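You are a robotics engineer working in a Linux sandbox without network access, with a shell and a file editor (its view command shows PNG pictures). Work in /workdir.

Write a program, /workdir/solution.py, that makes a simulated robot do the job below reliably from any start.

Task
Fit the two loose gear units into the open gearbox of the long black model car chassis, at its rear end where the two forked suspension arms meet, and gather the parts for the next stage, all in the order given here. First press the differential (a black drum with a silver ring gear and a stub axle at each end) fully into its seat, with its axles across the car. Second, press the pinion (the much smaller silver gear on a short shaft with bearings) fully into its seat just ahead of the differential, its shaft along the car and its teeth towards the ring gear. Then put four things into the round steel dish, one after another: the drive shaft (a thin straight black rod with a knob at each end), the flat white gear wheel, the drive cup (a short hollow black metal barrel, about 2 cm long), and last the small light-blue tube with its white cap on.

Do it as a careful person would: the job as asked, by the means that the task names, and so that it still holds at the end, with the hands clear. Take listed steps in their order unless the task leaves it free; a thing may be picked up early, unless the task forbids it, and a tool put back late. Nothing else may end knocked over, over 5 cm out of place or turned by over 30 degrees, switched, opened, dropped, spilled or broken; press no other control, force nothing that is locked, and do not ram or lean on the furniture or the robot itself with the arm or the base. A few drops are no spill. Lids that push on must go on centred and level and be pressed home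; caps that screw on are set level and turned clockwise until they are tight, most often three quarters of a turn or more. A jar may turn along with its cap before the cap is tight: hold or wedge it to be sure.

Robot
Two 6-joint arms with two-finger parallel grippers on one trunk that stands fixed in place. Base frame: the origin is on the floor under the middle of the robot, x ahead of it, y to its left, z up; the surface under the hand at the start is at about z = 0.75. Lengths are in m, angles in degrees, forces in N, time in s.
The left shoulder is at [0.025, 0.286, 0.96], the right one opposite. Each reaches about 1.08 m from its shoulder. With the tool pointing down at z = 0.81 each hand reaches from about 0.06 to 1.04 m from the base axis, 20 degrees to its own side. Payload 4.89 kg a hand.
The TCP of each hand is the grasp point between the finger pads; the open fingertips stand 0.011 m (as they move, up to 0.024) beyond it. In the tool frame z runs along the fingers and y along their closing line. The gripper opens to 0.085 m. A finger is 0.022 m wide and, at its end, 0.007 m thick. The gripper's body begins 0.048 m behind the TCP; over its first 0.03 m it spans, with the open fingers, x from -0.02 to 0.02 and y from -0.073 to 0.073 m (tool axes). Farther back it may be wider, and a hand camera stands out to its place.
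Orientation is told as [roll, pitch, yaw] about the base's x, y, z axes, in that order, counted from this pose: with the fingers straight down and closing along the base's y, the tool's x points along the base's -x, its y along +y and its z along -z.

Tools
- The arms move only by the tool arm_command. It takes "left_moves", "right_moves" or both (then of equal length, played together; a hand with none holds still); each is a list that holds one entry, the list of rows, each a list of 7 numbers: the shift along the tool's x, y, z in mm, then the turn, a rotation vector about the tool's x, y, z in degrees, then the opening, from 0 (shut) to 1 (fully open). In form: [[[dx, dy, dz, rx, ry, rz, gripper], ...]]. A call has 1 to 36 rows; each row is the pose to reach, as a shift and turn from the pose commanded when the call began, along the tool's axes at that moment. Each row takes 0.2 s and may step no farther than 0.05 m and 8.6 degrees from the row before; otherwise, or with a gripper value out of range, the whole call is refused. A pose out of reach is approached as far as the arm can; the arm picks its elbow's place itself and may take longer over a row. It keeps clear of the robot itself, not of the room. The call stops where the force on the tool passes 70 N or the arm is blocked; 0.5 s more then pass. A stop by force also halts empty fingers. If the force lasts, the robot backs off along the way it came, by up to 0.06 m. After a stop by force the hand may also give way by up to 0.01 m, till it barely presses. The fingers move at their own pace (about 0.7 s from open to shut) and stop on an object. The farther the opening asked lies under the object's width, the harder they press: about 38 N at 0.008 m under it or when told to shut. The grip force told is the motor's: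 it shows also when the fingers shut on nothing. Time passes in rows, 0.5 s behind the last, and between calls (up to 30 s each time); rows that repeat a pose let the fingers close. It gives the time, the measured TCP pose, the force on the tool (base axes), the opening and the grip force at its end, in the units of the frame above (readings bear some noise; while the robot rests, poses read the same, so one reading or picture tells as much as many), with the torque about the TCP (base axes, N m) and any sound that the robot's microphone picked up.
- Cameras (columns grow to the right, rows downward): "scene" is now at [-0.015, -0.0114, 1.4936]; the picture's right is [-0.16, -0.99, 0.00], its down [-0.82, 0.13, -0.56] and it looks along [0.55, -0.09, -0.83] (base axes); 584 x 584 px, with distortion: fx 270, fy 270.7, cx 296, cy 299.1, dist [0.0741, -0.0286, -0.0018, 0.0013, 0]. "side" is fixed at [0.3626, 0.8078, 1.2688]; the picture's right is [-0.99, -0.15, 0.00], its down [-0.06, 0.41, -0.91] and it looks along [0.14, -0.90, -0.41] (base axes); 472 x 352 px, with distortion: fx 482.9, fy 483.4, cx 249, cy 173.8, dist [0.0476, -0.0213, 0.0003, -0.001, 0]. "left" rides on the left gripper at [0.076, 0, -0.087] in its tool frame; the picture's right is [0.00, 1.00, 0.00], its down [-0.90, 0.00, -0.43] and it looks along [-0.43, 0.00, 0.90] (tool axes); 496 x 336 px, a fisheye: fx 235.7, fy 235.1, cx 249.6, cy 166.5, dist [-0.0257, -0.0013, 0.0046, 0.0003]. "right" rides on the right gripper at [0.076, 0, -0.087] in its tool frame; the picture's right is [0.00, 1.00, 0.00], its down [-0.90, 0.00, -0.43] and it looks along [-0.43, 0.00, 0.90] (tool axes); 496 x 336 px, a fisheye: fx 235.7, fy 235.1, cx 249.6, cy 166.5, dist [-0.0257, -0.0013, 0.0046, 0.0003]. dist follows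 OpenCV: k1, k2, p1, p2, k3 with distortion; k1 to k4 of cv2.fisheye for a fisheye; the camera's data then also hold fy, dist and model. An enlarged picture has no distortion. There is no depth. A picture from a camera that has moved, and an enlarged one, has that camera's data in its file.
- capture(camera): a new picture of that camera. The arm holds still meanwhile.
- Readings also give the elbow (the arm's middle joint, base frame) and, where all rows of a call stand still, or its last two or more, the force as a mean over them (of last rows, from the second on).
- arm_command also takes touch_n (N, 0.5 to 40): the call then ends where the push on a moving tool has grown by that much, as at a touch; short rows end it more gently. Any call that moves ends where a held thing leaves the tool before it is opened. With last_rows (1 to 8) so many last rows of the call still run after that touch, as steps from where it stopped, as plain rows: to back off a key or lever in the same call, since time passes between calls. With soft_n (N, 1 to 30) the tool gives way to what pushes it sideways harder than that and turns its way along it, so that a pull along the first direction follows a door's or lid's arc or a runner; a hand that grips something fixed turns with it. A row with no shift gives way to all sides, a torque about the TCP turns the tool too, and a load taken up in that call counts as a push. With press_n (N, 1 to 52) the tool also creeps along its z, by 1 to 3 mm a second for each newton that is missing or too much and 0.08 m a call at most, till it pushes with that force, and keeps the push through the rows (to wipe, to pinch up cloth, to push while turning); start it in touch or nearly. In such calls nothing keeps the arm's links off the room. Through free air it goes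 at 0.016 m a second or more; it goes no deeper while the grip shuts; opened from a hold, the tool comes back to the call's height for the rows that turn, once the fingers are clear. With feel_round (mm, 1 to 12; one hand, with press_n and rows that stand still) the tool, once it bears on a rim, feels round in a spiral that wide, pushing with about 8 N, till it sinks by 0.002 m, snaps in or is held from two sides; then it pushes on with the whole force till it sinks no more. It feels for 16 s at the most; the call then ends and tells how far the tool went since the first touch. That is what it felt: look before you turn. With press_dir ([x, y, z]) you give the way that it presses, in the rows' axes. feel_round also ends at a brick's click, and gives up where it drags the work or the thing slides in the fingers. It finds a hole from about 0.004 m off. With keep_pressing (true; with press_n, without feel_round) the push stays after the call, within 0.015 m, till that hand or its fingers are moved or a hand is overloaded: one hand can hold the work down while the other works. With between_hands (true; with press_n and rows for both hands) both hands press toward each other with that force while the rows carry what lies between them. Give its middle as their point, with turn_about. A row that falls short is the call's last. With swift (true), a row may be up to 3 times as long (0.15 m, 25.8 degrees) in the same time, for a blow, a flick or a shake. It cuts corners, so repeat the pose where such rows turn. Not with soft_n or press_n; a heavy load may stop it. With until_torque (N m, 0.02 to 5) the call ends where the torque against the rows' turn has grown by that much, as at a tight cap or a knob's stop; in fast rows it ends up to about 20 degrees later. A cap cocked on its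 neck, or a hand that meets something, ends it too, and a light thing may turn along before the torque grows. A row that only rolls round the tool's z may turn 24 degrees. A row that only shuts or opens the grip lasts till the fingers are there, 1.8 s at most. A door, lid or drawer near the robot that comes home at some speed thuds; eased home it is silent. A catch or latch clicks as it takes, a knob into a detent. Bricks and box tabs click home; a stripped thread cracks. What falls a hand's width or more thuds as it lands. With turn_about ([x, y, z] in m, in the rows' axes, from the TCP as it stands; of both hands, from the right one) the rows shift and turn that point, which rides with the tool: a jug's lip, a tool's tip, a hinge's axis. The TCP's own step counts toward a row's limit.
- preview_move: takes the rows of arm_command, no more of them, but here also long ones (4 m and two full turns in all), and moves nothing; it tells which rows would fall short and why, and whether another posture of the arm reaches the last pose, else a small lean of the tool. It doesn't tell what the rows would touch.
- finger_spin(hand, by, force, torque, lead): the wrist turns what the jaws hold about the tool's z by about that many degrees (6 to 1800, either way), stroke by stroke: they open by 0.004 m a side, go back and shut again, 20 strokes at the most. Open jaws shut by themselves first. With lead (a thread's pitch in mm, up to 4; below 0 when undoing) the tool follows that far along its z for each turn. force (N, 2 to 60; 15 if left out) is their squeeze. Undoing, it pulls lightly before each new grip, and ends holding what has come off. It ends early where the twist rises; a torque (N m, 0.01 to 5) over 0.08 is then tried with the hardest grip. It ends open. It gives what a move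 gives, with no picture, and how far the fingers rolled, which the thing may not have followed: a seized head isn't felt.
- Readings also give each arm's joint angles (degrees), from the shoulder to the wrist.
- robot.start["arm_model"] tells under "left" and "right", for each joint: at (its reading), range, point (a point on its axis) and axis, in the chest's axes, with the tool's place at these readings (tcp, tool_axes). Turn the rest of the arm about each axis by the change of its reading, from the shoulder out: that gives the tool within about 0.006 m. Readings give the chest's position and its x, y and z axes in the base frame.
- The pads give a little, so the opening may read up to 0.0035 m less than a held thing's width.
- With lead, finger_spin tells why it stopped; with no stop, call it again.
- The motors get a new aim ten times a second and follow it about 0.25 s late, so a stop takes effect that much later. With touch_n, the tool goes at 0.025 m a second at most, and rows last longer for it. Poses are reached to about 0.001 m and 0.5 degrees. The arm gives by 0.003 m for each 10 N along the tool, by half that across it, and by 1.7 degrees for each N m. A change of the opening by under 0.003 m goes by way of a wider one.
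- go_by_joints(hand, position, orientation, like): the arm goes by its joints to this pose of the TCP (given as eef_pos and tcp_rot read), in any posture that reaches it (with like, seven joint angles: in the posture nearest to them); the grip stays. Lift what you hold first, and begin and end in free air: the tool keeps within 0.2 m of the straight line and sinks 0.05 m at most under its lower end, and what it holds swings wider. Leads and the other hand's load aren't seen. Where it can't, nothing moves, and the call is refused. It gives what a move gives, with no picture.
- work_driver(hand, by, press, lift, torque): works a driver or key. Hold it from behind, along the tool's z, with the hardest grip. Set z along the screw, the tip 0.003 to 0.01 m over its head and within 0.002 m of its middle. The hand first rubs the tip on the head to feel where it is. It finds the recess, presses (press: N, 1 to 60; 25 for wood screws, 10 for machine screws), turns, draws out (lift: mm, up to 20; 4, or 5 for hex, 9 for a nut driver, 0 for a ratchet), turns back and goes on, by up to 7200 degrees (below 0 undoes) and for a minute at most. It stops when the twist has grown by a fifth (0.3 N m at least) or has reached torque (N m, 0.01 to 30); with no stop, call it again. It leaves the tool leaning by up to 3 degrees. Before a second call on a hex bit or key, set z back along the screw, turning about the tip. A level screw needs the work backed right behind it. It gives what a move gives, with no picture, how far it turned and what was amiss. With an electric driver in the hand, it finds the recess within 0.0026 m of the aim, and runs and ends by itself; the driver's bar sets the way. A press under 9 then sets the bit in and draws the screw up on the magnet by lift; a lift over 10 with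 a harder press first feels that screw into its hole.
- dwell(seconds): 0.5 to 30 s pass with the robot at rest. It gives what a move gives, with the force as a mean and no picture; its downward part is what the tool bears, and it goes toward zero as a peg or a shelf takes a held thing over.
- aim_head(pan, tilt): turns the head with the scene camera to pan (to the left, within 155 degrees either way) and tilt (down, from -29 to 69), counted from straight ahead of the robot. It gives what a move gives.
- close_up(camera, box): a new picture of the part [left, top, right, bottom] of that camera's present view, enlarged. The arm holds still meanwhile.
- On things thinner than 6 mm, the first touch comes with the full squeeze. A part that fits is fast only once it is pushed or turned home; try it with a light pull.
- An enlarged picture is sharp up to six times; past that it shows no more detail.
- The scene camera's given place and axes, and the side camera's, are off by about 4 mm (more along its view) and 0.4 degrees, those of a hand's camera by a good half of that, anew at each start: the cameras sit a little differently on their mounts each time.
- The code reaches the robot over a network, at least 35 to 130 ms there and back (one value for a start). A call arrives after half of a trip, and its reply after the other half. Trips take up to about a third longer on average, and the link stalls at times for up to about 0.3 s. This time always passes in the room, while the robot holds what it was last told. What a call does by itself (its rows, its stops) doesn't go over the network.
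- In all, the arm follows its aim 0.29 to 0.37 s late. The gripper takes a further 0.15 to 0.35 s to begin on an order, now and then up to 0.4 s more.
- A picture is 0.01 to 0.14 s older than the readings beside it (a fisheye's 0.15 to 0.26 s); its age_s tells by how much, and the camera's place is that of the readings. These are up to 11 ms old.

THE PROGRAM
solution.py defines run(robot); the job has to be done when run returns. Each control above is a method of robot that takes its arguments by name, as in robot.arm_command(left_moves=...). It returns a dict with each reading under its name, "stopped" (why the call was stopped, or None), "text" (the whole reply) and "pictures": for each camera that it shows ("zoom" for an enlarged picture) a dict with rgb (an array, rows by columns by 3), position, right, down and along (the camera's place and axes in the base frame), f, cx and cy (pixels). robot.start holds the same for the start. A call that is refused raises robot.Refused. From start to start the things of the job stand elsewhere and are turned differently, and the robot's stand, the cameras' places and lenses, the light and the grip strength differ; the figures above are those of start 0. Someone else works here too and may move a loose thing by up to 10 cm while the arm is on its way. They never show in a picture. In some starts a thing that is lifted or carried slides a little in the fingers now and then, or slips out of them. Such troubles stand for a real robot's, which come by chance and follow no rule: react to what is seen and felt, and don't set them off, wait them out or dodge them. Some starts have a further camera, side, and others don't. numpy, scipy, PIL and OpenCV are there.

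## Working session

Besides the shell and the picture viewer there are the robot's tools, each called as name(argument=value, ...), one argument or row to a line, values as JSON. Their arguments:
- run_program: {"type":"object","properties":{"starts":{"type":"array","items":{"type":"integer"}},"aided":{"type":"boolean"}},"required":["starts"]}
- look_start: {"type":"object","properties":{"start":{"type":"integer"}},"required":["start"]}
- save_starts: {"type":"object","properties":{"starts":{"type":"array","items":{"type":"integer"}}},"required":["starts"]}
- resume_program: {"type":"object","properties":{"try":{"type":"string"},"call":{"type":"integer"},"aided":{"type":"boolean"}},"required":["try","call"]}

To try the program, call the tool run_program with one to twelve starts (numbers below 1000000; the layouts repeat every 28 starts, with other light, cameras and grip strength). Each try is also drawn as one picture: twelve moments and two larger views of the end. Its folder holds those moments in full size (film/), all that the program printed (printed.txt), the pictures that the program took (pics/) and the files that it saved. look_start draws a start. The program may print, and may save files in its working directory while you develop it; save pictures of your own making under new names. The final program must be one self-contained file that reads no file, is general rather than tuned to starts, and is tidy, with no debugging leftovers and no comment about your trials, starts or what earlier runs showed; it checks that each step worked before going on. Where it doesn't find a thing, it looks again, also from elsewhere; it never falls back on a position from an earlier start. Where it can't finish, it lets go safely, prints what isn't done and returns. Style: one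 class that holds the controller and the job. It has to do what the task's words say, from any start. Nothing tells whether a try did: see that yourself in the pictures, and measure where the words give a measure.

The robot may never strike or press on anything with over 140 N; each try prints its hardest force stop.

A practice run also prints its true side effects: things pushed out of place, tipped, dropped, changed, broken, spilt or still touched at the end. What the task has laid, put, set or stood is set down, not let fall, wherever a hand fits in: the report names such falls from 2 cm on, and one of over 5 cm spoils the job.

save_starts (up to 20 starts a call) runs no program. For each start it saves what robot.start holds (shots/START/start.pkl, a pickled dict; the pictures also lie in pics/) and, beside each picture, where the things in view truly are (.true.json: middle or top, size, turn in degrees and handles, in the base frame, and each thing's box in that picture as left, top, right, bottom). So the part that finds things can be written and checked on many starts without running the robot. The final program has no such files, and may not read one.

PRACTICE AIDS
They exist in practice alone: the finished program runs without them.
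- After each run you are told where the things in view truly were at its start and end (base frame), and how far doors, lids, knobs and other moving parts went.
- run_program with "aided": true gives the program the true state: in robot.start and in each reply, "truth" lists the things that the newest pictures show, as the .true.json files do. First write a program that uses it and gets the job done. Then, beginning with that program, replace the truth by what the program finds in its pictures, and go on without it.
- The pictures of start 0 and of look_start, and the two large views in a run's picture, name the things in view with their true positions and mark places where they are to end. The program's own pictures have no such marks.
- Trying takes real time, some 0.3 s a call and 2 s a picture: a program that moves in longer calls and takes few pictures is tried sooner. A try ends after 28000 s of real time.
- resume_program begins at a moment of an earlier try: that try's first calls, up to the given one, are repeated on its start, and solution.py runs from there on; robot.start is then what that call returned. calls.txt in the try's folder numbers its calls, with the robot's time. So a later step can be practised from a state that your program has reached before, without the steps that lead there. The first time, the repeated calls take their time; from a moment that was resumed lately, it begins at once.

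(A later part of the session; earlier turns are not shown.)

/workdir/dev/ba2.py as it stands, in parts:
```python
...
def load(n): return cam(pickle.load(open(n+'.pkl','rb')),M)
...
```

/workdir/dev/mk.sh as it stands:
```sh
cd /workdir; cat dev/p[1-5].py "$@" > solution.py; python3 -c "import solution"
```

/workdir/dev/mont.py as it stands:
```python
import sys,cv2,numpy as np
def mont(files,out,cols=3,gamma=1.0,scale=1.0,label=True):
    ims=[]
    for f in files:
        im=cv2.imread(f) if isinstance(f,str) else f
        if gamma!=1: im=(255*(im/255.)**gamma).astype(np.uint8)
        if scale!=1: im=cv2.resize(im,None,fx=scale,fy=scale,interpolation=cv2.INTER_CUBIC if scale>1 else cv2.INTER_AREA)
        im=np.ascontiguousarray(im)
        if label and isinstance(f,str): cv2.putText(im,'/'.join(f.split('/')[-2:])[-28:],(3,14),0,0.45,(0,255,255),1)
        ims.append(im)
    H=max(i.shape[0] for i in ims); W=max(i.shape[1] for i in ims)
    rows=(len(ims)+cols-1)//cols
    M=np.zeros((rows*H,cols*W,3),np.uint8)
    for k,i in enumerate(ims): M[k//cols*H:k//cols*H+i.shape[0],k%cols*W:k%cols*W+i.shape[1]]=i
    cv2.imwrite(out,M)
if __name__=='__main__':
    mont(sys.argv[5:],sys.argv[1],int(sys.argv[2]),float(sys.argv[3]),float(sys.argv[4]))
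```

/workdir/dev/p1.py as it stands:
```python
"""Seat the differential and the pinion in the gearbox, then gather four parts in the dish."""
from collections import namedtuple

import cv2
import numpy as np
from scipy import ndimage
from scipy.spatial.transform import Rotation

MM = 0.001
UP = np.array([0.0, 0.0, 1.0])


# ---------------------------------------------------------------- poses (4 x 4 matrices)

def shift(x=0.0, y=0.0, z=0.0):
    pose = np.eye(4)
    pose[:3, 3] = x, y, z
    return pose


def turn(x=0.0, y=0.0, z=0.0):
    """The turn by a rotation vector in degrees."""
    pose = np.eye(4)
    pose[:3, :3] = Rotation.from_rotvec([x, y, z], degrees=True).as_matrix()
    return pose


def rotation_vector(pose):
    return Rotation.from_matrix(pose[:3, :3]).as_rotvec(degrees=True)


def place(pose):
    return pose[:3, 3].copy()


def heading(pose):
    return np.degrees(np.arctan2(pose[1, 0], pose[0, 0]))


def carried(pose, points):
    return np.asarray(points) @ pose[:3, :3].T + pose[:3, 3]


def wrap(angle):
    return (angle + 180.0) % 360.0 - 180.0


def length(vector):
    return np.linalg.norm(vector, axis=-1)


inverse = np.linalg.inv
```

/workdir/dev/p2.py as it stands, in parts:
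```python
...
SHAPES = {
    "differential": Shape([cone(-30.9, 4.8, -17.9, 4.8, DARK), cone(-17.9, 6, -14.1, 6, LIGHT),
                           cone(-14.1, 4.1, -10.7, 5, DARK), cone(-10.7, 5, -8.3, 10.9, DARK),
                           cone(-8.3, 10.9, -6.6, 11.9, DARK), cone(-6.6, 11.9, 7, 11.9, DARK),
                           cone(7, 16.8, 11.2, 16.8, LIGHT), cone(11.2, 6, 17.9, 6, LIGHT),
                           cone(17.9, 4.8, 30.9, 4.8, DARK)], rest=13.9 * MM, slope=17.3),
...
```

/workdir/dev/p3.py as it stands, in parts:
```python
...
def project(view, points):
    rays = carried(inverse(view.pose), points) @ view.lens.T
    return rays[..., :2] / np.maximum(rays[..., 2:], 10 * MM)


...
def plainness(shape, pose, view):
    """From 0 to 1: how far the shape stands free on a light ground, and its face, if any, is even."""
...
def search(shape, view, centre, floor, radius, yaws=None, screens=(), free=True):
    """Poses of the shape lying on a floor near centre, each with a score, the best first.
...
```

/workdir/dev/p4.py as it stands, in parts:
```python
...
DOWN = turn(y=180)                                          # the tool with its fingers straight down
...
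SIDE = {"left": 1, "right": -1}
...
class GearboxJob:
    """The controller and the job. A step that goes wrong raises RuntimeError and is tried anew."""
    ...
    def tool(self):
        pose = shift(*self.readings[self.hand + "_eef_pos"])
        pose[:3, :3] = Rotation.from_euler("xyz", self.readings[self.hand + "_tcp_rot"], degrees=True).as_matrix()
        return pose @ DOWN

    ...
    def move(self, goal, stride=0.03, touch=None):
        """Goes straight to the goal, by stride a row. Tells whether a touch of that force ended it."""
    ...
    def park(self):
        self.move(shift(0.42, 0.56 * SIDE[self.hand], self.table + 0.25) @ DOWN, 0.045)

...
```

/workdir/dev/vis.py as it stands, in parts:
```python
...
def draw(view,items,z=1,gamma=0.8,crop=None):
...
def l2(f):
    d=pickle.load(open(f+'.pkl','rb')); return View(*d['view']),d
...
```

```bash
cd /workdir; cat runs/012_start0/short.txt; echo; awk '$1>320' runs/012_start0/log.txt | cut -c1-190 | grep -v settle | head -120; cat dev/vis.py
```

```text
120s pinion: the chassis has moved; 357s drive cup: the drive cup is not in the dish; 437s tube: the tube is not where it was expected; 460s tube: the tube is not where it was expected; 484s tube: the tube is not where it was expected; 514s tube: the tube has moved; 528s tube: the tube is not where it was expected; 559s tube: the tube has moved
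 320.7   look v29 find truth [0.804, 0.082, 0.756] 47.0 90
 320.7     search [804.2  82.  755.5] h137.2 p0.0 [1.0, 0.83]
 320.7 pick drive cup left
 324.8   look v30 pick truth [0.804, 0.082, 0.756] 47.0 90
 324.8     fit [803.7  81.4 755.7] h-42.8 p0.0 d [-0.5 -0.6  0.2] 1.00
 332.1     set_jaws [803.5  80.6 775.5] h137.1 p-0.2 w 0.0124
 340.1   look v31 gather truth [0.485, -0.059, 0.789] 1.0 90 believed [485.3 -59.6 788. ] h-90.1 p0.1
 340.1     search [485.9 -37.8 770.4] h0.0 p0.0 [0.99, 0.47]
 341.5 set_down left
 345.9     ! [485.9 -60.9 779.7] F [0.4, 0.1, 0.0] w 0.0124 ['touch']
 345.9 let_go left
 347.6     set_jaws [485.9 -60.9 779.7] h89.9 p0.1 w 0.0158
 350.0 find drive cup left
 356.9   look v32 find truth [0.486, -0.06, 0.76] 0.0 90
 356.9     search [ 551.9 -147.5  759.7] h0.3 p0.0 [0.8, 0.8]
 356.9 EXC the drive cup is not in the dish
 356.9 recover left
 356.9 gather drive cup left
 361.2 find dish right
 367.2   look v33 find truth [0.486, -0.06, 0.76] 0.0 90
 367.2     search [485.2 -37.4 771.3] h0.0 p0.0 [1.0, 0.34]
 367.2 find drive cup right
 370.6   look v34 find truth [0.486, -0.06, 0.76] 0.0 90
 370.6     search [486.  -58.5 755.6] h90.4 p0.0 [0.73, 0.41]
 370.6 gather tube right
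 370.6 spot tube right
 376.2     search [533.7 -46.6 755.7] h63.0 p4.0 [0.58, 0.55]
 376.2     search [ 643.2 -569.1  755.7] h173.9 p4.0 [0.5, 0.47]
 376.2     search [ 708.6 -569.6  755.7] h5.2 p4.0 [0.53, 0.52]
 376.2     search [314.2 435.2 755.7] h40.4 p4.0 [0.46, 0.43]
 376.2     search [726.1 189.2 755.7] h127.9 p4.0 [0.73, 0.56]
 383.9 find dish left
 390.2   look v35 find truth [0.729, 0.188, 0.756] 39.0 86
 390.2     search [486.4 -37.1 770.8] h0.0 p0.0 [0.97, 0.31]
 390.2 find tube left
 395.0   look v36 find truth [0.729, 0.188, 0.756] 39.0 86
 395.0     search [729.5 189.5 755.8] h130.3 p4.0 [1.0, 0.65]
 395.0 pick tube left
 402.1   look v37 pick truth [0.729, 0.188, 0.756] 39.0 86
 402.1     fit [728.5 188.8 755.8] h131.4 p4.0 d [-0.9 -0.6  0.1] 1.00
 413.7     set_jaws [724.9 192.9 777.4] h-48.6 p-4.0 w 0.0166
 422.8   look v38 gather truth [0.486, -0.034, 0.79] -93.0 86 believed [487.2 -33.8 789.5] h-0.2 p3.6
 422.8     search [486.1 -37.5 770.7] h0.0 p0.0 [0.98, 0.35]
 424.4 set_down left
 428.2     ! [490.7 -34.  785.9] F [0.1, 0.0, 0.8] w 0.0162 ['touch']
 428.2 let_go left
 430.0     set_jaws [490.8 -34.  785.9] h-179.8 p-3.9 w 0.0214
 432.3 find tube left
 436.9   look v39 find truth [0.483, -0.037, 0.76] -94.0 88
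 436.9     search [484.1 -36.4 759.8] h-3.1 p4.0 [0.56, 0.43]
 436.9 EXC the tube is not where it was expected
 436.9 recover left
 436.9 gather tube left
 436.9 spot tube left
 443.3     search [484.3 -36.8 755.7] h-3.9 p4.0 [0.57, 0.55]
 443.3     search [ 643.2 -569.1  755.7] h174.0 p4.0 [0.5, 0.46]
 443.3     search [ 708.6 -569.7  755.7] h5.2 p4.0 [0.52, 0.52]
 443.3     search [315.6 436.9 755.7] h40.8 p4.0 [0.47, 0.42]
 450.7 find dish right
 456.7   look v40 find truth [0.483, -0.037, 0.76] -94.0 88
 456.7     search [485.  -37.1 771.2] h0.0 p0.0 [1.0, 0.34]
 456.7 find tube right
 459.5   look v41 find truth [0.483, -0.037, 0.76] -94.0 88
 459.5     search [483.6 -36.2 755.8] h-3.4 p4.0 [0.58, 0.51]
 459.5 EXC the tube is not where it was expected
 459.5 recover right
 459.5 gather tube right
 459.5 spot tube right
 465.6     search [484.3 -36.8 755.7] h-3.9 p4.0 [0.56, 0.53]
 465.6     search [ 643.3 -569.1  755.7] h174.0 p4.0 [0.5, 0.47]
 465.6     search [ 642.9 -569.3  755.7] h174.1 p4.0 [0.52, 0.52]
 465.6 find dish right
 477.5   look v42 find truth [0.483, -0.037, 0.76] -94.0 88
 477.5     search [484.9 -37.4 771.3] h0.0 p0.0 [1.0, 0.39]
 477.5 find tube right
 483.7   look v43 find truth [0.483, -0.037, 0.76] -94.0 88
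 483.7     search [ 643.1 -602.8  755.7] h97.2 p4.0 [0.61, 0.58]
 483.7 EXC the tube is not where it was expected
 483.7 recover right
 483.7 gather tube right
 483.7 spot tube right
 488.6     search [484.3 -36.8 755.7] h-3.9 p4.0 [0.57, 0.53]
 488.6     search [ 643.2 -569.1  755.7] h173.9 p4.0 [0.5, 0.47]
 488.6     search [ 708.5 -569.6  755.7] h5.3 p4.0 [0.53, 0.52]
 488.6     search [313.7 434.8 755.7] h40.2 p4.0 [0.45, 0.43]
 488.6 find dish right
 502.1   look v44 find truth [0.483, -0.037, 0.76] -94.0 88
 502.1     search [484.9 -37.2 771.4] h0.0 p0.0 [0.98, 0.38]
 502.1 find tube right
 508.4   look v45 find truth [0.483, -0.037, 0.76] -94.0 88
 508.4     search [ 638.1 -602.7  755.7] h94.9 p4.0 [0.74, 0.73]
 508.4 pick tube right
 514.4   look v46 pick truth [0.483, -0.037, 0.76] -94.0 88
 514.4     fit [ 635.8 -596.   755.7] h94.1 p4.0 d [-2.4  6.8  0. ] 0.62
 514.4 EXC the tube has moved
 514.4 recover right
 516.0 gather tube right
 516.0 find dish right
 522.2   look v47 find truth [0.483, -0.037, 0.76] -94.0 88
 522.2     search [484.9 -37.  771.4] h0.0 p0.0 [0.97, 0.43]
 522.2 find tube right
 528.5   look v48 find truth [0.483, -0.037, 0.76] -94.0 88
 528.5     search [ 637.1 -612.5  755.7] h-96.2 p4.0 [0.62, 0.61]
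 528.5 EXC the tube is not where it was expected
 528.5 recover right
 528.5 gather tube right
 528.5 spot tube right
 533.3     search [484.4 -36.8 755.7] h-3.9 p4.0 [0.57, 0.43]
 533.3     search [ 643.2 -569.1  755.7] h173.9 p4.0 [0.5, 0.49]
 533.3     search [ 708.6 -569.6  755.7] h5.3 p4.0 [0.53, 0.52]
 533.3 find dish right
 546.3   look v49 find truth [0.483, -0.037, 0.76] -94.0 88
 546.3     search [485.1 -37.2 771.3] h0.0 p0.0 [1.0, 0.36]
 546.3 find tube right
 552.6   look v50 find truth [0.483, -0.037, 0.76] -94.0 88
 552.6     search [ 638.3 -602.9  755.7] h94.9 p4.0 [0.74, 0.73]
 552.6 pick tube right
 558.6   look v51 pick truth [0.483, -0.037, 0.76] -94.0 88
 558.6     fit [ 635.9 -596.1  755.7] h94.1 p4.0 d [-2.4  6.8  0. ] 0.61
 558.6 EXC the tube has moved
import sys,pickle,json,glob,time; sys.path.insert(0,'dev')
exec(open('dev/p1.py').read()+open('dev/p2.py').read()+open('dev/p3.py').read())
from mont import mont
np.set_printoptions(precision=2,suppress=True,linewidth=200)
DOWN=turn(y=180)
MOUNT=shift(0.0757,0,-0.087)@turn(y=-25.5)@turn(z=90)
def toolpose(r,h):
    T=shift(*r[h+'_eef_pos']); T[:3,:3]=Rotation.from_euler('xyz',r[h+'_tcp_rot'],degrees=True).as_matrix(); return T@DOWN
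def K(p): return np.array([[p['f'],0,p['cx']-.5],[0,p['f'],p['cy']-.5],[0,0,1]])
def ld(f,h=None,mount=MOUNT):
    d=pickle.load(open(f+'.pkl','rb')); p=d['pic']
    if h: T=toolpose(d['read'],h)@mount
    else: T=shift(*p['position']); T[:3,:3]=np.array([p['right'],p['down'],p['along']]).T
    return View(p['rgb'],T,K(p)),d['read']
def draw(view,items,z=1,gamma=0.8,crop=None):
    im=cv2.resize(np.ascontiguousarray((255*(view.rgb[...,::-1]/255)**gamma).astype(np.uint8)),None,fx=z,fy=z,interpolation=cv2.INTER_CUBIC)
    for it in items:
        shape,pose=it[:2]
        if pose is None: continue
        P,n,s=outline(shape,pose,view,*it[2:])
        for u,k in zip((project(view,P)+.5)*z-.5,s): cv2.circle(im,tuple(int(round(v*4)) for v in u),4,[(0,255,255),(0,0,255),(255,128,0)][k],-1,cv2.LINE_AA,2)
    if crop is not None:
        u=(project(view,crop[0])+.5)*z-.5; im=cv2.getRectSubPix(im,(crop[1],crop[1]),tuple(u))
    return im
M0=shift(.00268,-.00017,-.00339)@shift(0.0757,0,-0.087)@turn(.229,-.022,0)@turn(y=-25.5)@turn(z=90)
def plan(view,T,xs,ys,res,step,gamma=.7):
    gx=np.arange(xs[0],xs[1],res); gy=np.arange(ys[0],ys[1],res); X,Y=np.meshgrid(gx,gy)
    uv=project(view,carried(T,np.stack([X,Y,0*X],-1)*MM)).astype(np.float32)
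    im=np.ascontiguousarray((255*(cv2.remap(view.rgb,uv[...,0],uv[...,1],cv2.INTER_CUBIC)[...,::-1]/255)**gamma).astype(np.uint8)); o=im.copy()
    for x in range(int(np.ceil(xs[0]/step))*step,xs[1],step):
        k=int(round((x-xs[0])/res)); cv2.line(o,(k,0),(k,9999),(0,255,0)); cv2.putText(o,str(x),(k+1,10),0,.33,(0,0,255));cv2.putText(im,str(x),(k+1,10),0,.33,(0,0,255))
    for y in range(int(np.ceil(ys[0]/step))*step,ys[1],step):
        k=int(round((y-ys[0])/res)); cv2.line(o,(0,k),(9999,k),(0,255,0)); cv2.putText(o,str(y),(0,k-1),0,.33,(0,0,255));cv2.putText(im,str(y),(0,k-1),0,.33,(0,0,255))
    return cv2.addWeighted(im,.75,o,.25,0)
def l2(f):
    d=pickle.load(open(f+'.pkl','rb')); return View(*d['view']),d
RUNS=['runs/010_start8','runs/011_start2','runs/011_start26','runs/011_start50']
```

```bash
cd /workdir; cat > dev/t10.py <<'E'
exec(open('dev/vis.py').read())
run=sys.argv[1]
ims=[]
for k in sys.argv[2:]:
    v,d=l2(f'{run}/v{k}')
    im=draw(v,[]); cv2.putText(im,k,(5,20),0,.7,(0,0,255),2); ims.append(im)
mont(ims,'v/a.png',3)
E
python3 dev/t10.py runs/012_start0 12 32 34 39 41 45; ls runs/012_start0
```

```text
calls.txt
film
film.png
log.txt
pics
printed.txt
short.txt
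solution.py
v01.pkl
v02.pkl
v03.pkl
v04.pkl
v05.pkl
v06.pkl
v07.pkl
v08.pkl
v09.pkl
v10.pkl
v11.pkl
v12.pkl
v13.pkl
v14.pkl
v15.pkl
v16.pkl
v17.pkl
v18.pkl
v19.pkl
v20.pkl
v21.pkl
v22.pkl
v23.pkl
v24.pkl
v25.pkl
v26.pkl
v27.pkl
v28.pkl
v29.pkl
v30.pkl
v31.pkl
v32.pkl
v33.pkl
v34.pkl
v35.pkl
v36.pkl
v37.pkl
v38.pkl
v39.pkl
v40.pkl
v41.pkl
v42.pkl
v43.pkl
v44.pkl
v45.pkl
v46.pkl
v47.pkl
v48.pkl
v49.pkl
v50.pkl
v51.pkl
```

View /workdir/v/a.png

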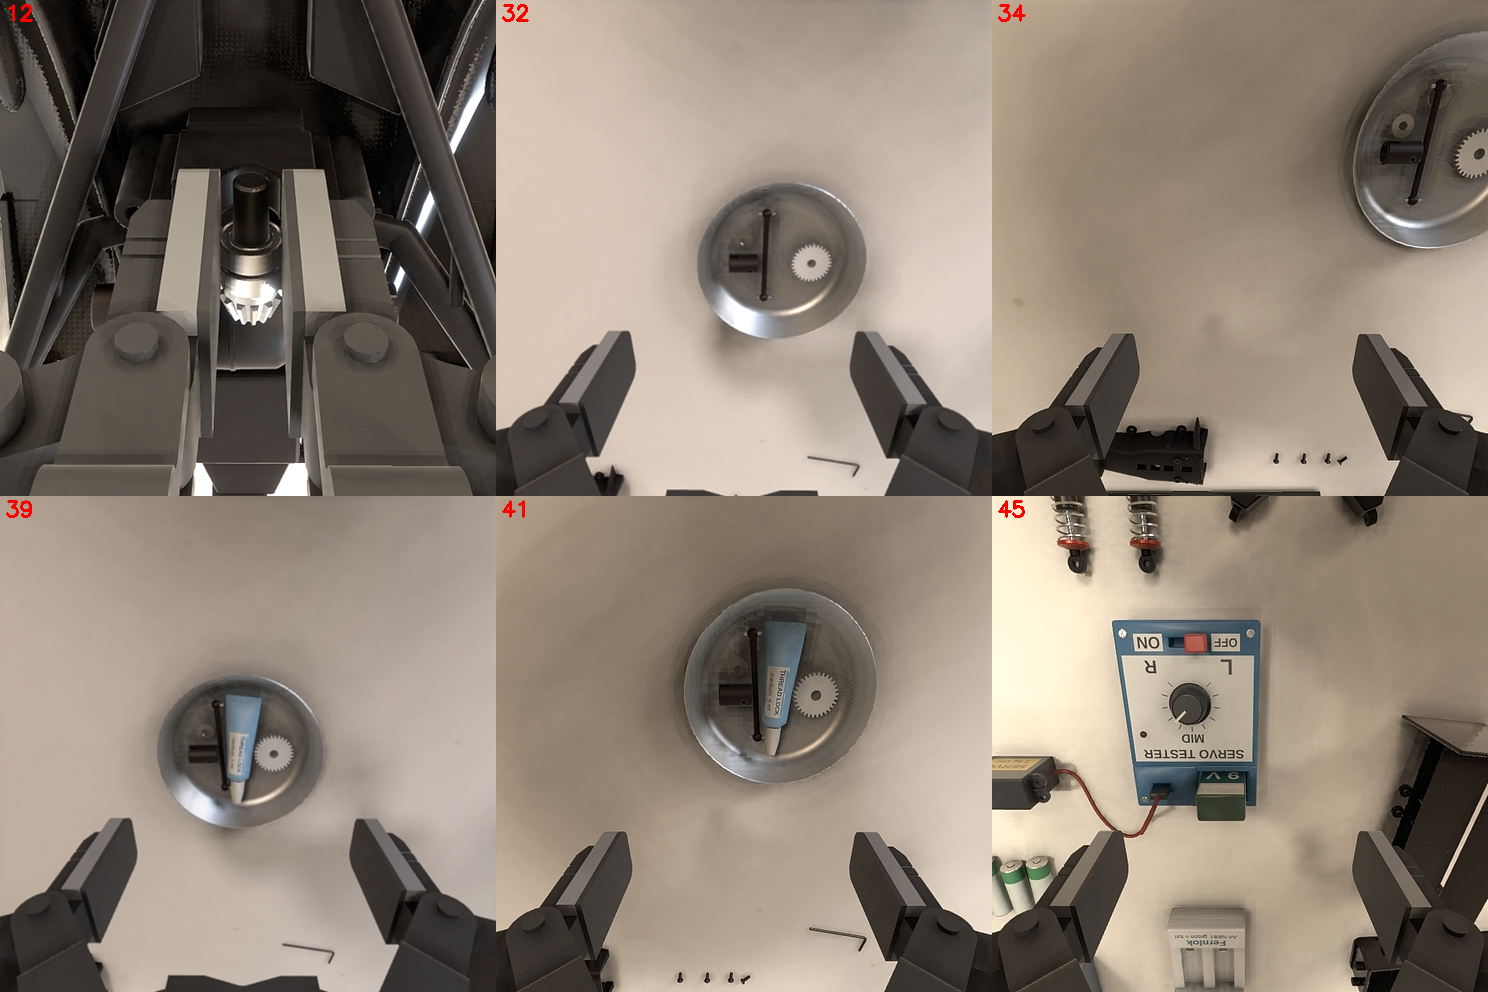

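```bash
cd /workdir; cat dev/lst.py | head -20; python3 dev/lst.py | cut -c1-220 | head -32
```

```text
import json,glob,pickle
for s in range(28):
    T={}
    for f in glob.glob(f'shots/{s}/pics/*.true.json'):
        for t in json.load(open(f))['things']: T[t['name']]=t
    if not T: continue
    d=pickle.load(open(f'shots/{s}/start.pkl','rb'))
    print('==',s,list(d['pictures']),d['left_eef_pos'],d['right_eef_pos'],d['head pan, tilt'],d['chest position'])
    for n in sorted(T):
        t=T[n]
        if s<2 or n in('model car chassis','drive shaft','steel parts dish','spur gear','drive cup','thread lock tube','pinion in its bearings') or 'diff' in n:
            print('  ',n,{k:v for k,v in t.items() if k not in('name','box') and (s<2 or k in('centre','yaw','tilt'))})
== 0 ['scene', 'right', 'left', 'side'] [0.5858, 0.1451, 1.0398] [0.6417, -0.3386, 1.0003] [-9.2, 55.9] [-0.0001, -0.0002, 0.96]
   2 mm black hex key {'centre': [0.7, 0.025, 0.751], 'size': [0.053, 0.018, 0.002], 'yaw': -102.0, 'tilt': 0, 'foot_top_z': [0.75, 0.752]}
   drive cup {'centre': [0.804, 0.082, 0.756], 'size': [0.012, 0.012, 0.018], 'yaw': 47.0, 'tilt': 90, 'foot_top_z': [0.748, 0.765]}
   drive shaft {'centre': [0.475, -0.185, 0.753], 'size': [0.064, 0.01, 0.006], 'yaw': -40.0, 'tilt': 0, 'foot_top_z': [0.75, 0.756]}
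   gearbox cover {'centre': [0.738, -0.232, 0.761], 'size': [0.083, 0.106, 0.022], 'yaw': 176.0, 'tilt': 0, 'foot_top_z': [0.75, 0.773]}
   hub carrier {'centre': [0.568, -0.514, 0.766], 'size': [0.02, 0.046, 0.033], 'yaw': -70.0, 'tilt': 0, 'foot_top_z': [0.75, 0.783]}
   model car chassis {'centre': [0.893, -0.221, 0.766], 'size': [0.185, 0.508, 0.032], 'yaw': -179.0, 'tilt': 0, 'foot_top_z': [0.75, 0.782]}
   model rear wing {'centre': [0.74, -0.45, 0.781], 'size': [0.11, 0.052, 0.062], 'yaw': -6.0, 'tilt': 0, 'foot_top_z': [0.75, 0.812]}
   pinion in its bearings {'centre': [0.6, 0.0, 0.756], 'size': [0.011, 0.009, 0.011], 'yaw': 180.0, 'tilt': 0, 'foot_top_z': [0.75, 0.761]}
   pinion shaft {'centre': [0.6, 0.001, 0.756], 'moves': 'turns', 'axis': [0.0, -1.0, 0.0], 'pivot': [0.6, -0.016, 0.756], 'now': -0.0, 'shut_open': [0.0, 360.0]}
   small screwdriver {'centre': [0.635, 0.264, 0.758], 'size': [0.148, 0.019, 0.017], 'yaw': 7.0, 'tilt': 0, 'foot_top_z': [0.75, 0.767]}
   spur gear {'centre': [0.379, -0.231, 0.752], 'size': [0.024, 0.024, 0.005], 'yaw': 68.0, 'tilt': 0, 'foot_top_z': [0.75, 0.755]}
   steel parts dish {'centre': [0.486, -0.037, 0.76], 'size': [0.104, 0.101, 0.021], 'yaw': 52.0, 'tilt': 0, 'foot_top_z': [0.75, 0.771]}
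   thread lock tube {'centre': [0.729, 0.188, 0.756], 'size': [0.022, 0.014, 0.07], 'yaw': 39.0, 'tilt': 86, 'foot_top_z': [0.744, 0.769]}
   wheel nut {'centre': [0.565, -0.56, 0.78], 'size': [0.008, 0.009, 0.005], 'yaw': -120.0, 'tilt': 0, 'foot_top_z': [0.777, 0.782]}
   white cap {'centre': [0.71, 0.211, 0.758], 'size': [0.009, 0.01, 0.017], 'yaw': 39.0, 'tilt': 86, 'foot_top_z': [0.752, 0.765]}
== 1 ['scene', 'right', 'left', 'side'] [0.5332, 0.1737, 1.0729] [0.5419, -0.3046, 1.0383] [-8.3, 55.2] [-0.0001, 0.0, 0.9599]
   3 mm silver hex key {'centre': [0.612, 0.309, 0.751], 'size': [0.065, 0.023, 0.003], 'yaw': -10.0, 'tilt': 0, 'foot_top_z': [0.75, 0.753]}
   crown gear {'centre': [0.617, -0.1, 0.765], 'handles': [[0.611, -0.1, 0.775]], 'moves': 'turns', 'axis': [-0.96, 0.0, -0.29], 'pivot': [0.614, -0.1, 0.764], 'now': -0.0, 'shut_open': [0.0, 360.0]}
   differential {'centre': [0.614, -0.1, 0.764], 'size': [0.036, 0.012, 0.012], 'yaw': 180.0, 'tilt': 17, 'foot_top_z': [0.753, 0.775]}
   drive cup {'centre': [0.804, 0.082, 0.756], 'size': [0.012, 0.012, 0.018], 'yaw': 47.0, 'tilt': 90, 'foot_top_z': [0.748, 0.765]}
   drive shaft {'centre': [0.472, -0.268, 0.753], 'size': [0.064, 0.01, 0.006], 'yaw': -33.0, 'tilt': 0, 'foot_top_z': [0.75, 0.756]}
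   gearbox cover {'centre': [0.738, -0.232, 0.761], 'size': [0.083, 0.106, 0.022], 'yaw': 176.0, 'tilt': 0, 'foot_top_z': [0.75, 0.773]}
   hub carrier {'centre': [0.567, -0.561, 0.766], 'size': [0.02, 0.046, 0.033], 'yaw': -120.0, 'tilt': 0, 'foot_top_z': [0.75, 0.783]}
   model car chassis {'centre': [0.893, -0.221, 0.766], 'size': [0.185, 0.508, 0.032], 'yaw': -179.0, 'tilt': 0, 'foot_top_z': [0.75, 0.782]}
   model rear wing {'centre': [0.74, -0.45, 0.781], 'size': [0.11, 0.052, 0.062], 'yaw': -6.0, 'tilt': 0, 'foot_top_z': [0.75, 0.812]}
   pinion shaft {'centre': [0.6, 0.001, 0.756], 'moves': 'turns', 'axis': [0.0, -1.0, 0.0], 'pivot': [0.6, -0.015, 0.756], 'now': -0.0, 'shut_open': [0.0, 360.0]}
   small screwdriver {'centre': [0.635, 0.264, 0.758], 'size': [0.148, 0.019, 0.017], 'yaw': 7.0, 'tilt': 0, 'foot_top_z': [0.75, 0.767]}
   spur gear {'centre': [0.331, -0.192, 0.752], 'size': [0.024, 0.024, 0.005], 'yaw': 63.0, 'tilt': 0, 'foot_top_z': [0.75, 0.755]}
   steel parts dish {'centre': [0.376, -0.036, 0.76], 'size': [0.104, 0.101, 0.021], 'yaw': 151.0, 'tilt': 0, 'foot_top_z': [0.75, 0.771]}
   thread lock tube {'centre': [0.729, 0.188, 0.756], 'size': [0.022, 0.014, 0.07], 'yaw': 39.0, 'tilt': 86, 'foot_top_z': [0.744, 0.769]}
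   white cap {'centre': [0.71, 0.211, 0.758], 'size': [0.009, 0.01, 0.017], 'yaw': 39.0, 'tilt': 86, 'foot_top_z': [0.752, 0.765]}
```

```bash
cd /workdir; awk '$1<215' runs/012_start0/log.txt | cut -c1-170 | head -110
```

```text
   4.0   look v01 calibrate
   4.0     fit [-1.   0.4  0.9] h0.0 p0.0 d [-1.   0.4  5.9] 0.96
   4.0     fit [-1.   0.4  0.9] h0.0 p0.0 d [-1.   0.4  0.9] 0.95
   4.0     fit [-1.   0.4  0.9] h0.0 p0.0 d [-1.   0.4 -4.1] 0.95
   4.0     fit [-1.   0.4  0.9] h0.0 p0.1 d [-0.  0.  0.] 0.98
  10.1   look v02 calibrate
  10.1     fit [-2.7  0.5  3.1] h0.0 p0.0 d [-2.7  0.5  8.1] 0.97
  10.1     fit [-2.7  0.5  3.1] h0.0 p0.0 d [-2.7  0.5  3.1] 0.97
  10.1     fit [-2.7  0.5  3.1] h0.0 p0.0 d [-2.7  0.5 -1.9] 0.97
  10.1     fit [-2.7  0.5  3.1] h-0.0 p0.1 d [-0.  0. -0.] 0.97
  12.3 seat differential right
  12.3 spot differential right
  15.8     search [ 610.4 -100.9  763.9] h-0.2 p17.3 [0.95, 0.39]
  15.8 find_gearbox right
  15.8 spot chassis right
  15.8     search [886.3 -36.9 750. ] h1.0 p0.0 [0.53, 0.33]
  26.5   look v03 find_gearbox
  26.5     search [892.6 -34.8 781.6] h0.7 p0.0 [1.0, 0.61]
  29.3   look v04 find_gearbox
  29.3     fit [892.6 -34.8 781.4] h0.7 p0.0 d [-0.1  0.1 -0.2] 1.00
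  29.3 find differential right
  35.1   look v05 find truth [0.614, -0.1, 0.764] 180.0 17
  35.1     search [ 614.3 -100.   763.6] h-0.1 p17.3 [0.88, 0.29]
  35.1 pick differential 0 right
  38.4   look v06 pick truth [0.614, -0.1, 0.764] 180.0 17
  38.4     fit [614.2 -99.9 763.6] h-0.0 p17.3 d [-0.1  0.2 -0. ] 0.88
  40.2     settle [597.3 -99.9 793.7] h-180.0 p-17.5 w 0.0441 miss [ 0.2 -0.1  0.9]
  44.0     settle [601.2 -99.2 781.4] h179.9 p-17.1 w 0.0441 miss [ 0.1  0.6 -0.2]
  46.0     set_jaws [601.3 -99.3 781.5] h179.9 p-17.4 w 0.024
  48.1 insert differential right
  55.2   look v07 insert truth [0.892, -0.035, 0.805] -180.0 2 believed [891.3 -34.9 805.6] h0.4 p-0.1
  55.2     fit [892.7 -35.1 781.5] h0.7 p0.0 d [ 0.1 -0.3  0. ] 1.00
  55.2     fit [-6.7  0.  20.9] h-180.0 p2.5 d [ 0.2  0.  -0. ] 0.61
  55.2     fit [-6.7  0.  20.9] h180.0 p2.5 d [ 0.2  0.  -0.1] 0.62
  55.2     fit [-6.9  0.  21.2] h-180.0 p2.4 d [0.  0.  0.2] 0.61
  58.3     settle [884.4 -35.6 820.1] h-179.4 p-2.4 w 0.024 miss [-0.  -0.4  0.1]
  62.5     settle [884.  -34.9 811.4] h-179.4 p-2.4 w 0.024 miss [ 0.4  0.3 -0.2]
  66.0     ! [885.1 -35.3 806.2] F [1.2, -0.2, 0.6] w 0.024 ['touch']
  66.0 let_go 0.007 right
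  67.9     set_jaws [885.1 -35.3 806.2] h-178.9 p-2.9 w 0.0309
  70.1 press differential right
  72.0     set_jaws [883.9 -35.2 836. ] h-178.9 p-2.9 w 0.0001
  73.5     settle [883.2 -35.2 826.7] h-179.4 p0.1 w 0.0001 miss [-0.1 -0.  -0.4]
  80.4     ! [882.8 -35.  817.7] F [-0.1, 0.9, 2.4] w 0.0001 ['heard: snap', 'touch']
  82.5 seat pinion right
  82.5 spot pinion right
  82.5     search [596.4  -0.5 755.3] h91.7 p0.0 [0.76, 0.33]
  82.5     search [ 589.1 -617.9  755.3] h165.1 p0.0 [0.54, 0.54]
  82.5 find_gearbox right
  89.2   look v08 find_gearbox
  89.2     search [892.6 -34.9 781.7] h0.7 p0.0 [1.0, 0.54]
  91.8   look v09 find_gearbox
  91.8     fit [892.7 -35.1 781.2] h0.7 p0.0 d [ 0.1 -0.2 -0.4] 1.00
  91.8 find pinion right
  97.4   look v10 find truth [0.6, 0.0, 0.756] 180.0 0
  97.4     search [600.3  -0.2 755. ] h89.4 p0.0 [0.87, 0.63]
  97.4 pick pinion 0.0 right
 103.0   look v11 pick truth [0.6, 0.0, 0.756] 180.0 0
 103.0     fit [599.9  -0.1 754.9] h89.7 p0.0 d [-0.3  0.1 -0.1] 0.94
 104.9     settle [600.1  -5.3 791. ] h-90.2 p-0.0 w 0.0283 miss [-0.8 -0.2 -1. ]
 108.9     settle [599.6  -6.2 776.1] h-90.3 p-0.0 w 0.0283 miss [ 0.1  0.3 -0.1]
 110.8     set_jaws [599.6  -6.2 776.1] h-90.3 p-0.0 w 0.0113
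 113.0 insert pinion right
 119.7   look v12 insert truth [0.892, -0.062, 0.801] -179.0 0 believed [891.6 -62.  800. ] h90.6 p0.0
 119.7     fit [892.7 -35.1 781.2] h0.7 p0.0 d [0. 0. 0.] 0.00
 119.7 EXC the chassis has moved
 119.7 recover right
 130.3 set_down right
 132.9     ! [599.1  -5.5 776.3] F [0.0, 0.2, 0.4] w 0.0113 ['touch']
 132.9 let_go right
 134.5     set_jaws [599.1  -5.5 776.3] h-89.9 p-0.0 w 0.0152
 138.5 seat pinion right
 138.5 find_gearbox right
 138.5 spot chassis right
 144.9     search [886.9 -36.9 749.5] h1.0 p0.0 [0.52, 0.32]
 153.1   look v13 find_gearbox
 153.1     search [892.6 -35.  781.5] h0.7 p0.0 [1.0, 0.65]
 155.7   look v14 find_gearbox
 155.7     fit [892.6 -34.8 781.4] h0.7 p0.0 d [-0.   0.2 -0.1] 1.00
 155.7 find pinion right
 161.4   look v15 find truth [0.599, 0.001, 0.756] -180.0 0
 161.4     search [599.4   0.5 755.3] h90.4 p0.0 [0.91, 0.48]
 161.4 pick pinion 0.0 right
 167.1   look v16 pick truth [0.599, 0.001, 0.756] -180.0 0
 167.1     fit [599.2   0.8 755.2] h89.8 p0.0 d [-0.3  0.3 -0.1] 0.93
 170.3     settle [600.1  -5.7 789.8] h-90.1 p-0.0 w 0.0285 miss [ 0.5 -1.   0.5]
 175.4     settle [599.2  -5.5 775.9] h-90.1 p-0.0 w 0.0281 miss [ 0.3 -0.1  0.4]
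 177.2     set_jaws [599.2  -5.5 776. ] h-90.1 p-0.0 w 0.0113
 179.3 insert pinion right
 186.0   look v17 insert truth [0.893, -0.061, 0.803] -179.0 1 believed [892.9 -60.3 802.8] h91.0 p-0.1
 186.0     fit [892.9 -34.8 781.5] h0.7 p0.0 d [0.3 0.  0. ] 1.00
 186.0     fit [-6.1 -0.  20.3] h-179.9 p0.0 d [ 0.2 -0.  -0.6] 0.77
 186.0     fit [-6.1 -0.  20.3] h-179.9 p0.0 d [ 0.2 -0.  -0.6] 0.77
 186.0     fit [-6.1 -0.  20.3] h-179.9 p0.0 d [ 0.2 -0.  -0.6] 0.77
 191.9     settle [892.5 -67.7 815. ] h-89.2 p-0.3 w 0.0113 miss [0.4 0.  0.2]
 196.5     settle [891.9 -67.4 811.3] h-89.2 p-0.3 w 0.0113 miss [ 0.1  0.6 -0.1]
 199.8     ! [892.3 -66.5 806.2] F [0.0, 0.1, 0.3] w 0.0113 ['touch']
 199.8 let_go 0.007 right
 201.6     set_jaws [892.4 -66.5 806.2] h-89.2 p0.1 w 0.0185
 203.9 press pinion right
 205.6     set_jaws [893.6 -65.5 836.3] h-89.2 p0.1 w 0.0
 208.9     settle [892.3 -67.2 819.9] h-89.2 p-0.4 w 0.0 miss [0.4 0.2 0.2]
```

```bash
cd /workdir; cat > dev/lst2.py <<'E'
import json,glob,pickle
for s in range(28):
    T={}
    for f in glob.glob(f'shots/{s}/pics/*.true.json'):
        for t in json.load(open(f))['things']: T[t['name']]=t
    o=[]
    for n in('model car chassis','differential','drive shaft','spur gear','steel parts dish'):
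        t=T.get(n); o.append(f"{n.split()[-1][:4]} {t['centre'][0]*1000:.0f},{t['centre'][1]*1000:.0f}"+(f",{t['yaw']:.0f}" if n[0] in 'md' else '') if t else '-')
    print(s,' | '.join(o))
E
python3 dev/lst2.py
```

```text
0 chas 893,-221,-179 | - | shaf 475,-185,-40 | gear 379,-231 | dish 486,-37
1 chas 893,-221,-179 | diff 614,-100,180 | shaf 472,-268,-33 | gear 331,-192 | dish 376,-36
2 chas 843,-171,-179 | diff 564,-50,180 | shaf 420,-168,-69 | gear 370,-245 | dish 405,6
3 chas 893,-221,-179 | - | shaf 518,-308,30 | gear 344,-269 | dish 437,-84
4 chas 843,-171,-179 | - | shaf 426,-194,-95 | gear 367,-220 | dish 412,85
5 chas 893,-221,-179 | - | shaf 519,-268,-166 | gear 341,-242 | dish 437,41
6 chas 893,-221,-179 | - | shaf 495,-163,-34 | gear 424,-192 | dish 494,62
7 chas 843,-171,-179 | - | shaf 387,-112,-24 | gear 360,-231 | dish 453,-11
8 chas 843,-271,-179 | - | shaf 419,-193,128 | gear 261,-242 | dish 451,-10
9 chas 893,-271,-179 | diff 614,-150,180 | shaf 494,-220,-174 | gear 420,-237 | dish 499,-25
10 chas 843,-171,-179 | diff 564,-50,180 | shaf 433,-164,-172 | gear 403,-237 | dish 444,25
11 chas 893,-271,-179 | - | shaf 483,-195,45 | gear 404,-292 | dish 507,-33
12 chas 893,-221,-179 | - | shaf 468,-260,68 | gear 380,-209 | dish 429,40
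13 chas 843,-171,-179 | diff 564,-50,180 | shaf 452,-233,-59 | gear 283,-225 | dish 411,2
14 chas 893,-221,-179 | diff 614,-100,180 | shaf 423,-250,35 | gear 346,-260 | dish 396,-37
15 chas 843,-221,-179 | - | shaf 404,-205,-171 | gear 293,-270 | dish 417,-40
16 chas 893,-221,-179 | - | shaf 472,-312,38 | gear 340,-243 | dish 375,-63
17 chas 893,-171,-179 | - | shaf 353,-113,-12 | gear 319,-188 | dish 438,-9
18 chas 843,-221,-179 | - | shaf 400,-274,-147 | gear 325,-186 | dish 414,28
19 chas 843,-221,-179 | - | shaf 420,-284,145 | gear 341,-293 | dish 440,-59
20 chas 843,-221,-179 | - | shaf 451,-288,-48 | gear 399,-231 | dish 440,-64
21 chas 893,-221,-179 | diff 614,-100,180 | shaf 494,-151,-4 | gear 398,-238 | dish 490,-38
22 chas 943,-171,-179 | diff 664,-50,180 | shaf 470,-136,-34 | gear 450,-262 | dish 525,-4
23 chas 893,-271,-179 | - | shaf 504,-285,165 | gear 375,-316 | dish 419,-74
24 chas 893,-271,-179 | - | shaf 474,-322,52 | gear 382,-224 | dish 452,-28
25 chas 893,-221,-179 | - | shaf 399,-255,164 | gear 351,-202 | dish 463,-53
26 chas 877,-193,176 | diff 564,-50,180 | shaf 450,-93,38 | gear 334,-147 | dish 392,71
27 chas 843,-221,-179 | - | shaf 468,-317,52 | gear 302,-241 | dish 443,-25
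```

```bash
cd /workdir; cat > dev/e_prev.py <<'E'

import pickle
def run(robot):
    J=GearboxJob(robot)
    for J.hand in SIDE: J.park()
    J.hand='right'
    J.move(shift(.45,-.25,.9)@DOWN)
    here=J.tool(); out={}
    xs=np.arange(.40,.139,-.01)
    for z in (.775,.86):
      for lean in (0,15,25):
        for yaw in (0,90,-90):
            for y in np.arange(-.44,.13,.04):
                rows=[]
                for x in xs:
                    d=np.array([x,y])/np.hypot(x,y)
                    T=shift(x,y,z)@turn(-lean*d[1],lean*d[0])@turn(z=yaw)@DOWN
                    s=inverse(here)@T; rows.append([*map(float,place(s)/MM),*map(float,rotation_vector(s)),1.0])
                try: r=robot.preview_move(right_moves=[rows])['text']
                except robot.Refused as e: r='REF '+str(e)
                out[z,lean,yaw,round(y,2)]=r
    pickle.dump(out,open('prev.pkl','wb'))
E
sh dev/mk.sh dev/e_prev.py
```

```text
(no output)
```

run_program(
  starts=[8],
  aided=true,
)

```text
start 8: the program ran to its end; ended at 22 s after 273 calls; force stops 0; side effects: none; picture: runs/013_start8/film.png
truly, at the start (base frame, m): model car chassis middle [0.843, -0.271, 0.766], turned -179.0 degrees; drive shaft middle [0.419, -0.193, 0.753], turned 128.0 degrees; steel parts dish middle [0.451, -0.01, 0.76], turned -23.0 degrees; spur gear middle [0.261, -0.242, 0.752], turned -12.0 degrees; drive cup middle [0.754, 0.032, 0.756], turned 47.0 degrees; thread lock tube middle [0.679, 0.138, 0.756], turned 39.0 degrees; white cap middle [0.66, 0.161, 0.758], turned 39.0 degrees; small screwdriver middle [0.585, 0.214, 0.758], turned 7.0 degrees; 3 mm silver hex key middle [0.562, 0.259, 0.751], turned -10.0 degrees; art brush middle [0.615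, 0.33, 0.755], turned 2.0 degrees; cocktail stick middle [0.723, 0.142, 0.751], turned -18.0 degrees; grease pot lid middle [0.75, 0.37, 0.779], turned -80.0 degrees; art brush middle [0.6, 0.358, 0.755], turned -1.0 degrees; cocktail stick middle [0.785, 0.175, 0.751], turned -59.0 degrees; cocktail stick middle [0.8, 0.18, 0.751], turned -50.0 degrees; model rear wing middle [0.69, -0.5, 0.781], turned -6.0 degrees
truly, at the end (base frame, m): model car chassis middle [0.843, -0.271, 0.766], turned -179.0 degrees; drive shaft middle [0.419, -0.193, 0.753], turned 128.0 degrees; steel parts dish middle [0.451, -0.01, 0.76], turned -23.0 degrees; spur gear middle [0.261, -0.242, 0.752], turned -12.0 degrees; drive cup middle [0.754, 0.032, 0.756], turned 47.0 degrees; thread lock tube middle [0.679, 0.138, 0.756], turned 39.0 degrees; differential middle [0.564, -0.15, 0.764], turned 180.0 degrees; crown gear middle [0.567, -0.15, 0.765], turned to -0.0 degrees (shut 0.0, open 360.0); pinion in its bearings middle [0.55, -0.05, 0.756], turned 180.0 degrees; pinion shaft middle [0.55, -0.049, 0.756], turned to -0.0 degrees (shut 0.0, open 360.0); instruction sheet middle [0.335, 0.6, 0.75], its own corners [[0.223, 0.663, 0.75], [0.238, 0.515, 0.75], [0.447, 0.537, 0.75], [0.432, 0.684, 0.75]], 100% lying open; gearbox cover middle [0.688, -0.282, 0.761], turned 176.0 degrees; parts scale tare button middle [0.529, 0.445, 0.769], slid to -0.0 (shut 0.0, open 0.002); steel washer middle [0.426, -0.003, 0.755], turned 17.0 degrees; steel washer middle [0.438, 0.015, 0.755], turned -23.0 degrees; parts scale middle [0.615, 0.5, 0.759], turned -90.0 degrees
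truly, parts that move: parts scale tare button slides from 0 (shut) to 2 (open) mm: -0 at the start, -0 to -0 on the way, -0 at the end; crown gear turns from 0 (shut) to 360 (open) degrees: -0 at the start, -0 to -0 on the way, -0 at the end; tester switch slides from 0 (shut) to 10 (open) mm: 0 at the start, 0 to 0 on the way, 0 at the end; shock absorber rod slides from 0 (shut) to 11 (open) mm: -0 at the start, -0 to -0 on the way, -0 at the end; pinion shaft turns from 0 (shut) to 360 (open) degrees: -0 at the start, -0 to -0 on the way, -0 at the end
```

```bash
cd /workdir; python3 -c "
import pickle
o=pickle.load(open('runs/013_start8/prev.pkl','rb'))
k=list(o)
for i in (0,5,10,14): print(k[i],o[k[i]][:700])
"
```

```text
(0.775, 0, 0, np.float64(-0.44)) right hand would fall short: row 9, 10, 11, 12, 13, 14, 15, 16, 17, 18, 19, 20, 21, 22, 23, 24, 25, 26, 27 (row 9: the arm would meet the robot's body; short by 0.013 m and 0.0 degrees; no clear posture reaches the last pose from here)
(0.775, 0, 0, np.float64(-0.24)) right hand would fall short: row 15, 16, 17, 18, 19, 20, 21, 22, 23, 24, 25, 26, 27 (row 15: the arm would meet the robot's body; short by 0.005 m and 0.0 degrees; no clear posture reaches the last pose from here)
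(0.775, 0, 0, np.float64(-0.04)) right hand would fall short: row 24, 25, 26, 27 (row 24: the arm would meet the robot's body; short by 0.005 m and 0.0 degrees; no clear posture reaches the last pose from here)
(0.775, 0, 0, np.float64(0.12)) right hand would fall short: row 24, 25, 26, 27 (row 24: the arm would meet the robot's body; short by 0.005 m and 0.0 degrees; no clear posture reaches the last pose from here)
```

```bash
cd /workdir; cat > dev/t11.py <<'E'
import pickle,re,numpy as np
o=pickle.load(open('runs/013_start8/prev.pkl','rb'))
ys=sorted({k[3] for k in o}); print(' '*14,' '.join(f'{y*100:4.0f}' for y in ys))
why=set()
for z in (.775,.86):
  for lean in (0,15,25):
    for yaw in (0,90,-90):
        row=[]
        for y in ys:
            t=o[z,lean,yaw,y]; m=re.search(r'short: row (\d+).*?\(row \d+: ([^;]*)',t)
            if m: why.add(m.group(2))
            row.append(f"{41-int(m.group(1)):3d}{'b' if 'body' in m.group(2) else 'o' if 'other' in m.group(2) else '?'}" if m else '   -')
        print(f'{z:5} {lean:3} {yaw:4}',' '.join(row))
print(why)
E
python3 dev/t11.py
```

```text
                -44  -40  -36  -32  -28  -24  -20  -16  -12   -8   -4   -0    4    8   12
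0.775   0    0  32b  32b  32b  31b  29b  26b  21b  17b  17b  17b  17b  17b  17b  17b  17b
0.775   0   90  32b  32b  32b  31b  29b  26b  21b  21b  21b  21b  21b  21b  21b  21b  21b
0.775   0  -90  32b  32b  32b  31b  29b  26b  21b  21b  21b  21b  21b  21b  21b  21b  21b
0.775  15    0  27b  28b  28b  27b  26b  24b  21b  17b  17b  17b  17b  17b  17b  17b  17b
0.775  15   90  27b  28b  28b  27b  26b  24b  21b  21b  21b  21b  21b  21b  21b  21b  21b
0.775  15  -90  27b  28b  28b  27b  26b  24b  21b  21b  21b  21b  21b  21b  21b  21b  21b
0.775  25    0  24b  25b  25b  25b  24b  23b  20b  17b  17b  17b  17b  17b  17b  17b  17b
0.775  25   90  24b  25b  25b  25b  24b  23b  21b  21b  21b  21b  21b  21b  21b  21b  21b
0.775  25  -90  24b  25b  25b  25b  24b  23b  21b  21b  21b  21b  21b  21b  21b  21b  21b
 0.86   0    0  26b  26b  27b  26b  23b  19b    -    -    -    -    -    -    -    -    -
 0.86   0   90  26b  26b  26b  24b  21b  17b    -    -    -    -    -    -    -    -    -
 0.86   0  -90  26b  26b  26b  24b  21b  17b    -    -    -    -    -    -    -    -    -
 0.86  15    0  24b  24b  26b  25b  24b  21b  17b    -    -    -    -    -    -    -    -
 0.86  15   90  23b  24b  25b  25b  23b  20b  14b    -    -    -    -    -    -    -    -
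 0.86  15  -90  24b  24b  25b  25b  23b  20b  14b    -    -    -    -    -    -    -    -
 0.86  25    0  24b  24b  25b  25b  24b  22b  18b    -    -    -    -    -    -    -    -
 0.86  25   90  22b  24b  25b  25b  23b  21b  17b    -    -    -    -    -    -    -    -
 0.86  25  -90  23b  24b  25b  25b  23b  21b  17b    -    -    -    -    -    -    -  14o
{'the arm would meet the other arm', "the arm would meet the robot's body"}
```

```bash
cd /workdir; cat > dev/t12.py <<'E'
exec(open('dev/vis.py').read())
ims=[]
for k in ('36','39','41','45'):
    v,d=l2(f'runs/012_start0/v{k}')
    c={'36':(.729,.189),'45':(.638,-.603)}.get(k,(.485,-.037))
    sh=SHAPES['tube']
    r=search(sh,v,c,.7497+(.004 if k in('39','41') else 0),.035,free=False)
    print(k,[(place(p)*1000,round(s,2),round(plainness(sh,p,v),2)) for p,s in r[:2]])
    ims.append(draw(v,[(sh,r[0][0])],2,crop=(place(r[0][0]),400)))
    rgb=v.rgb.astype(np.float32)+8; t=np.log(rgb[...,2]/rgb[...,0]); t-=np.median(t)
    u=project(v,carried(r[0][0],[-.022,0,.003])).astype(int); print('tint',t[u[1]-2:u[1]+3,u[0]-2:u[0]+3].mean(), v.rgb[u[1],u[0]])
    g=np.clip(128+t*150,0,255).astype(np.uint8); ims.append(draw(v._replace(rgb=np.dstack([g]*3)),[],2,1,crop=(place(r[0][0]),400)))
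mont(ims,'v/a.png',4)
E
python3 dev/t12.py
```

```text
36 [(array([729.48, 189.48, 755.73]), 1.0, np.float64(1.0)), (array([741.29, 177.44, 755.67]), 0.65, np.float64(1.0))]
tint 0.4449722 [125 158 179]
39 [(array([484.07, -36.37, 759.81]), 0.81, np.float64(0.39)), (array([492.03, -37.79, 759.7 ]), 0.59, np.float64(0.65))]
tint 0.38729665 [113 128 141]
41 [(array([483.68, -37.01, 759.83]), 0.98, np.float64(0.39)), (array([467.93, -34.34, 759.74]), 0.61, np.float64(0.43))]
tint 0.41528836 [71 80 84]
45 [(array([ 638.14, -602.75,  755.68]), 0.75, np.float64(0.97)), (array([ 638.14, -593.11,  755.68]), 0.73, np.float64(1.0))]
tint 0.05479608 [230 218 197]
```

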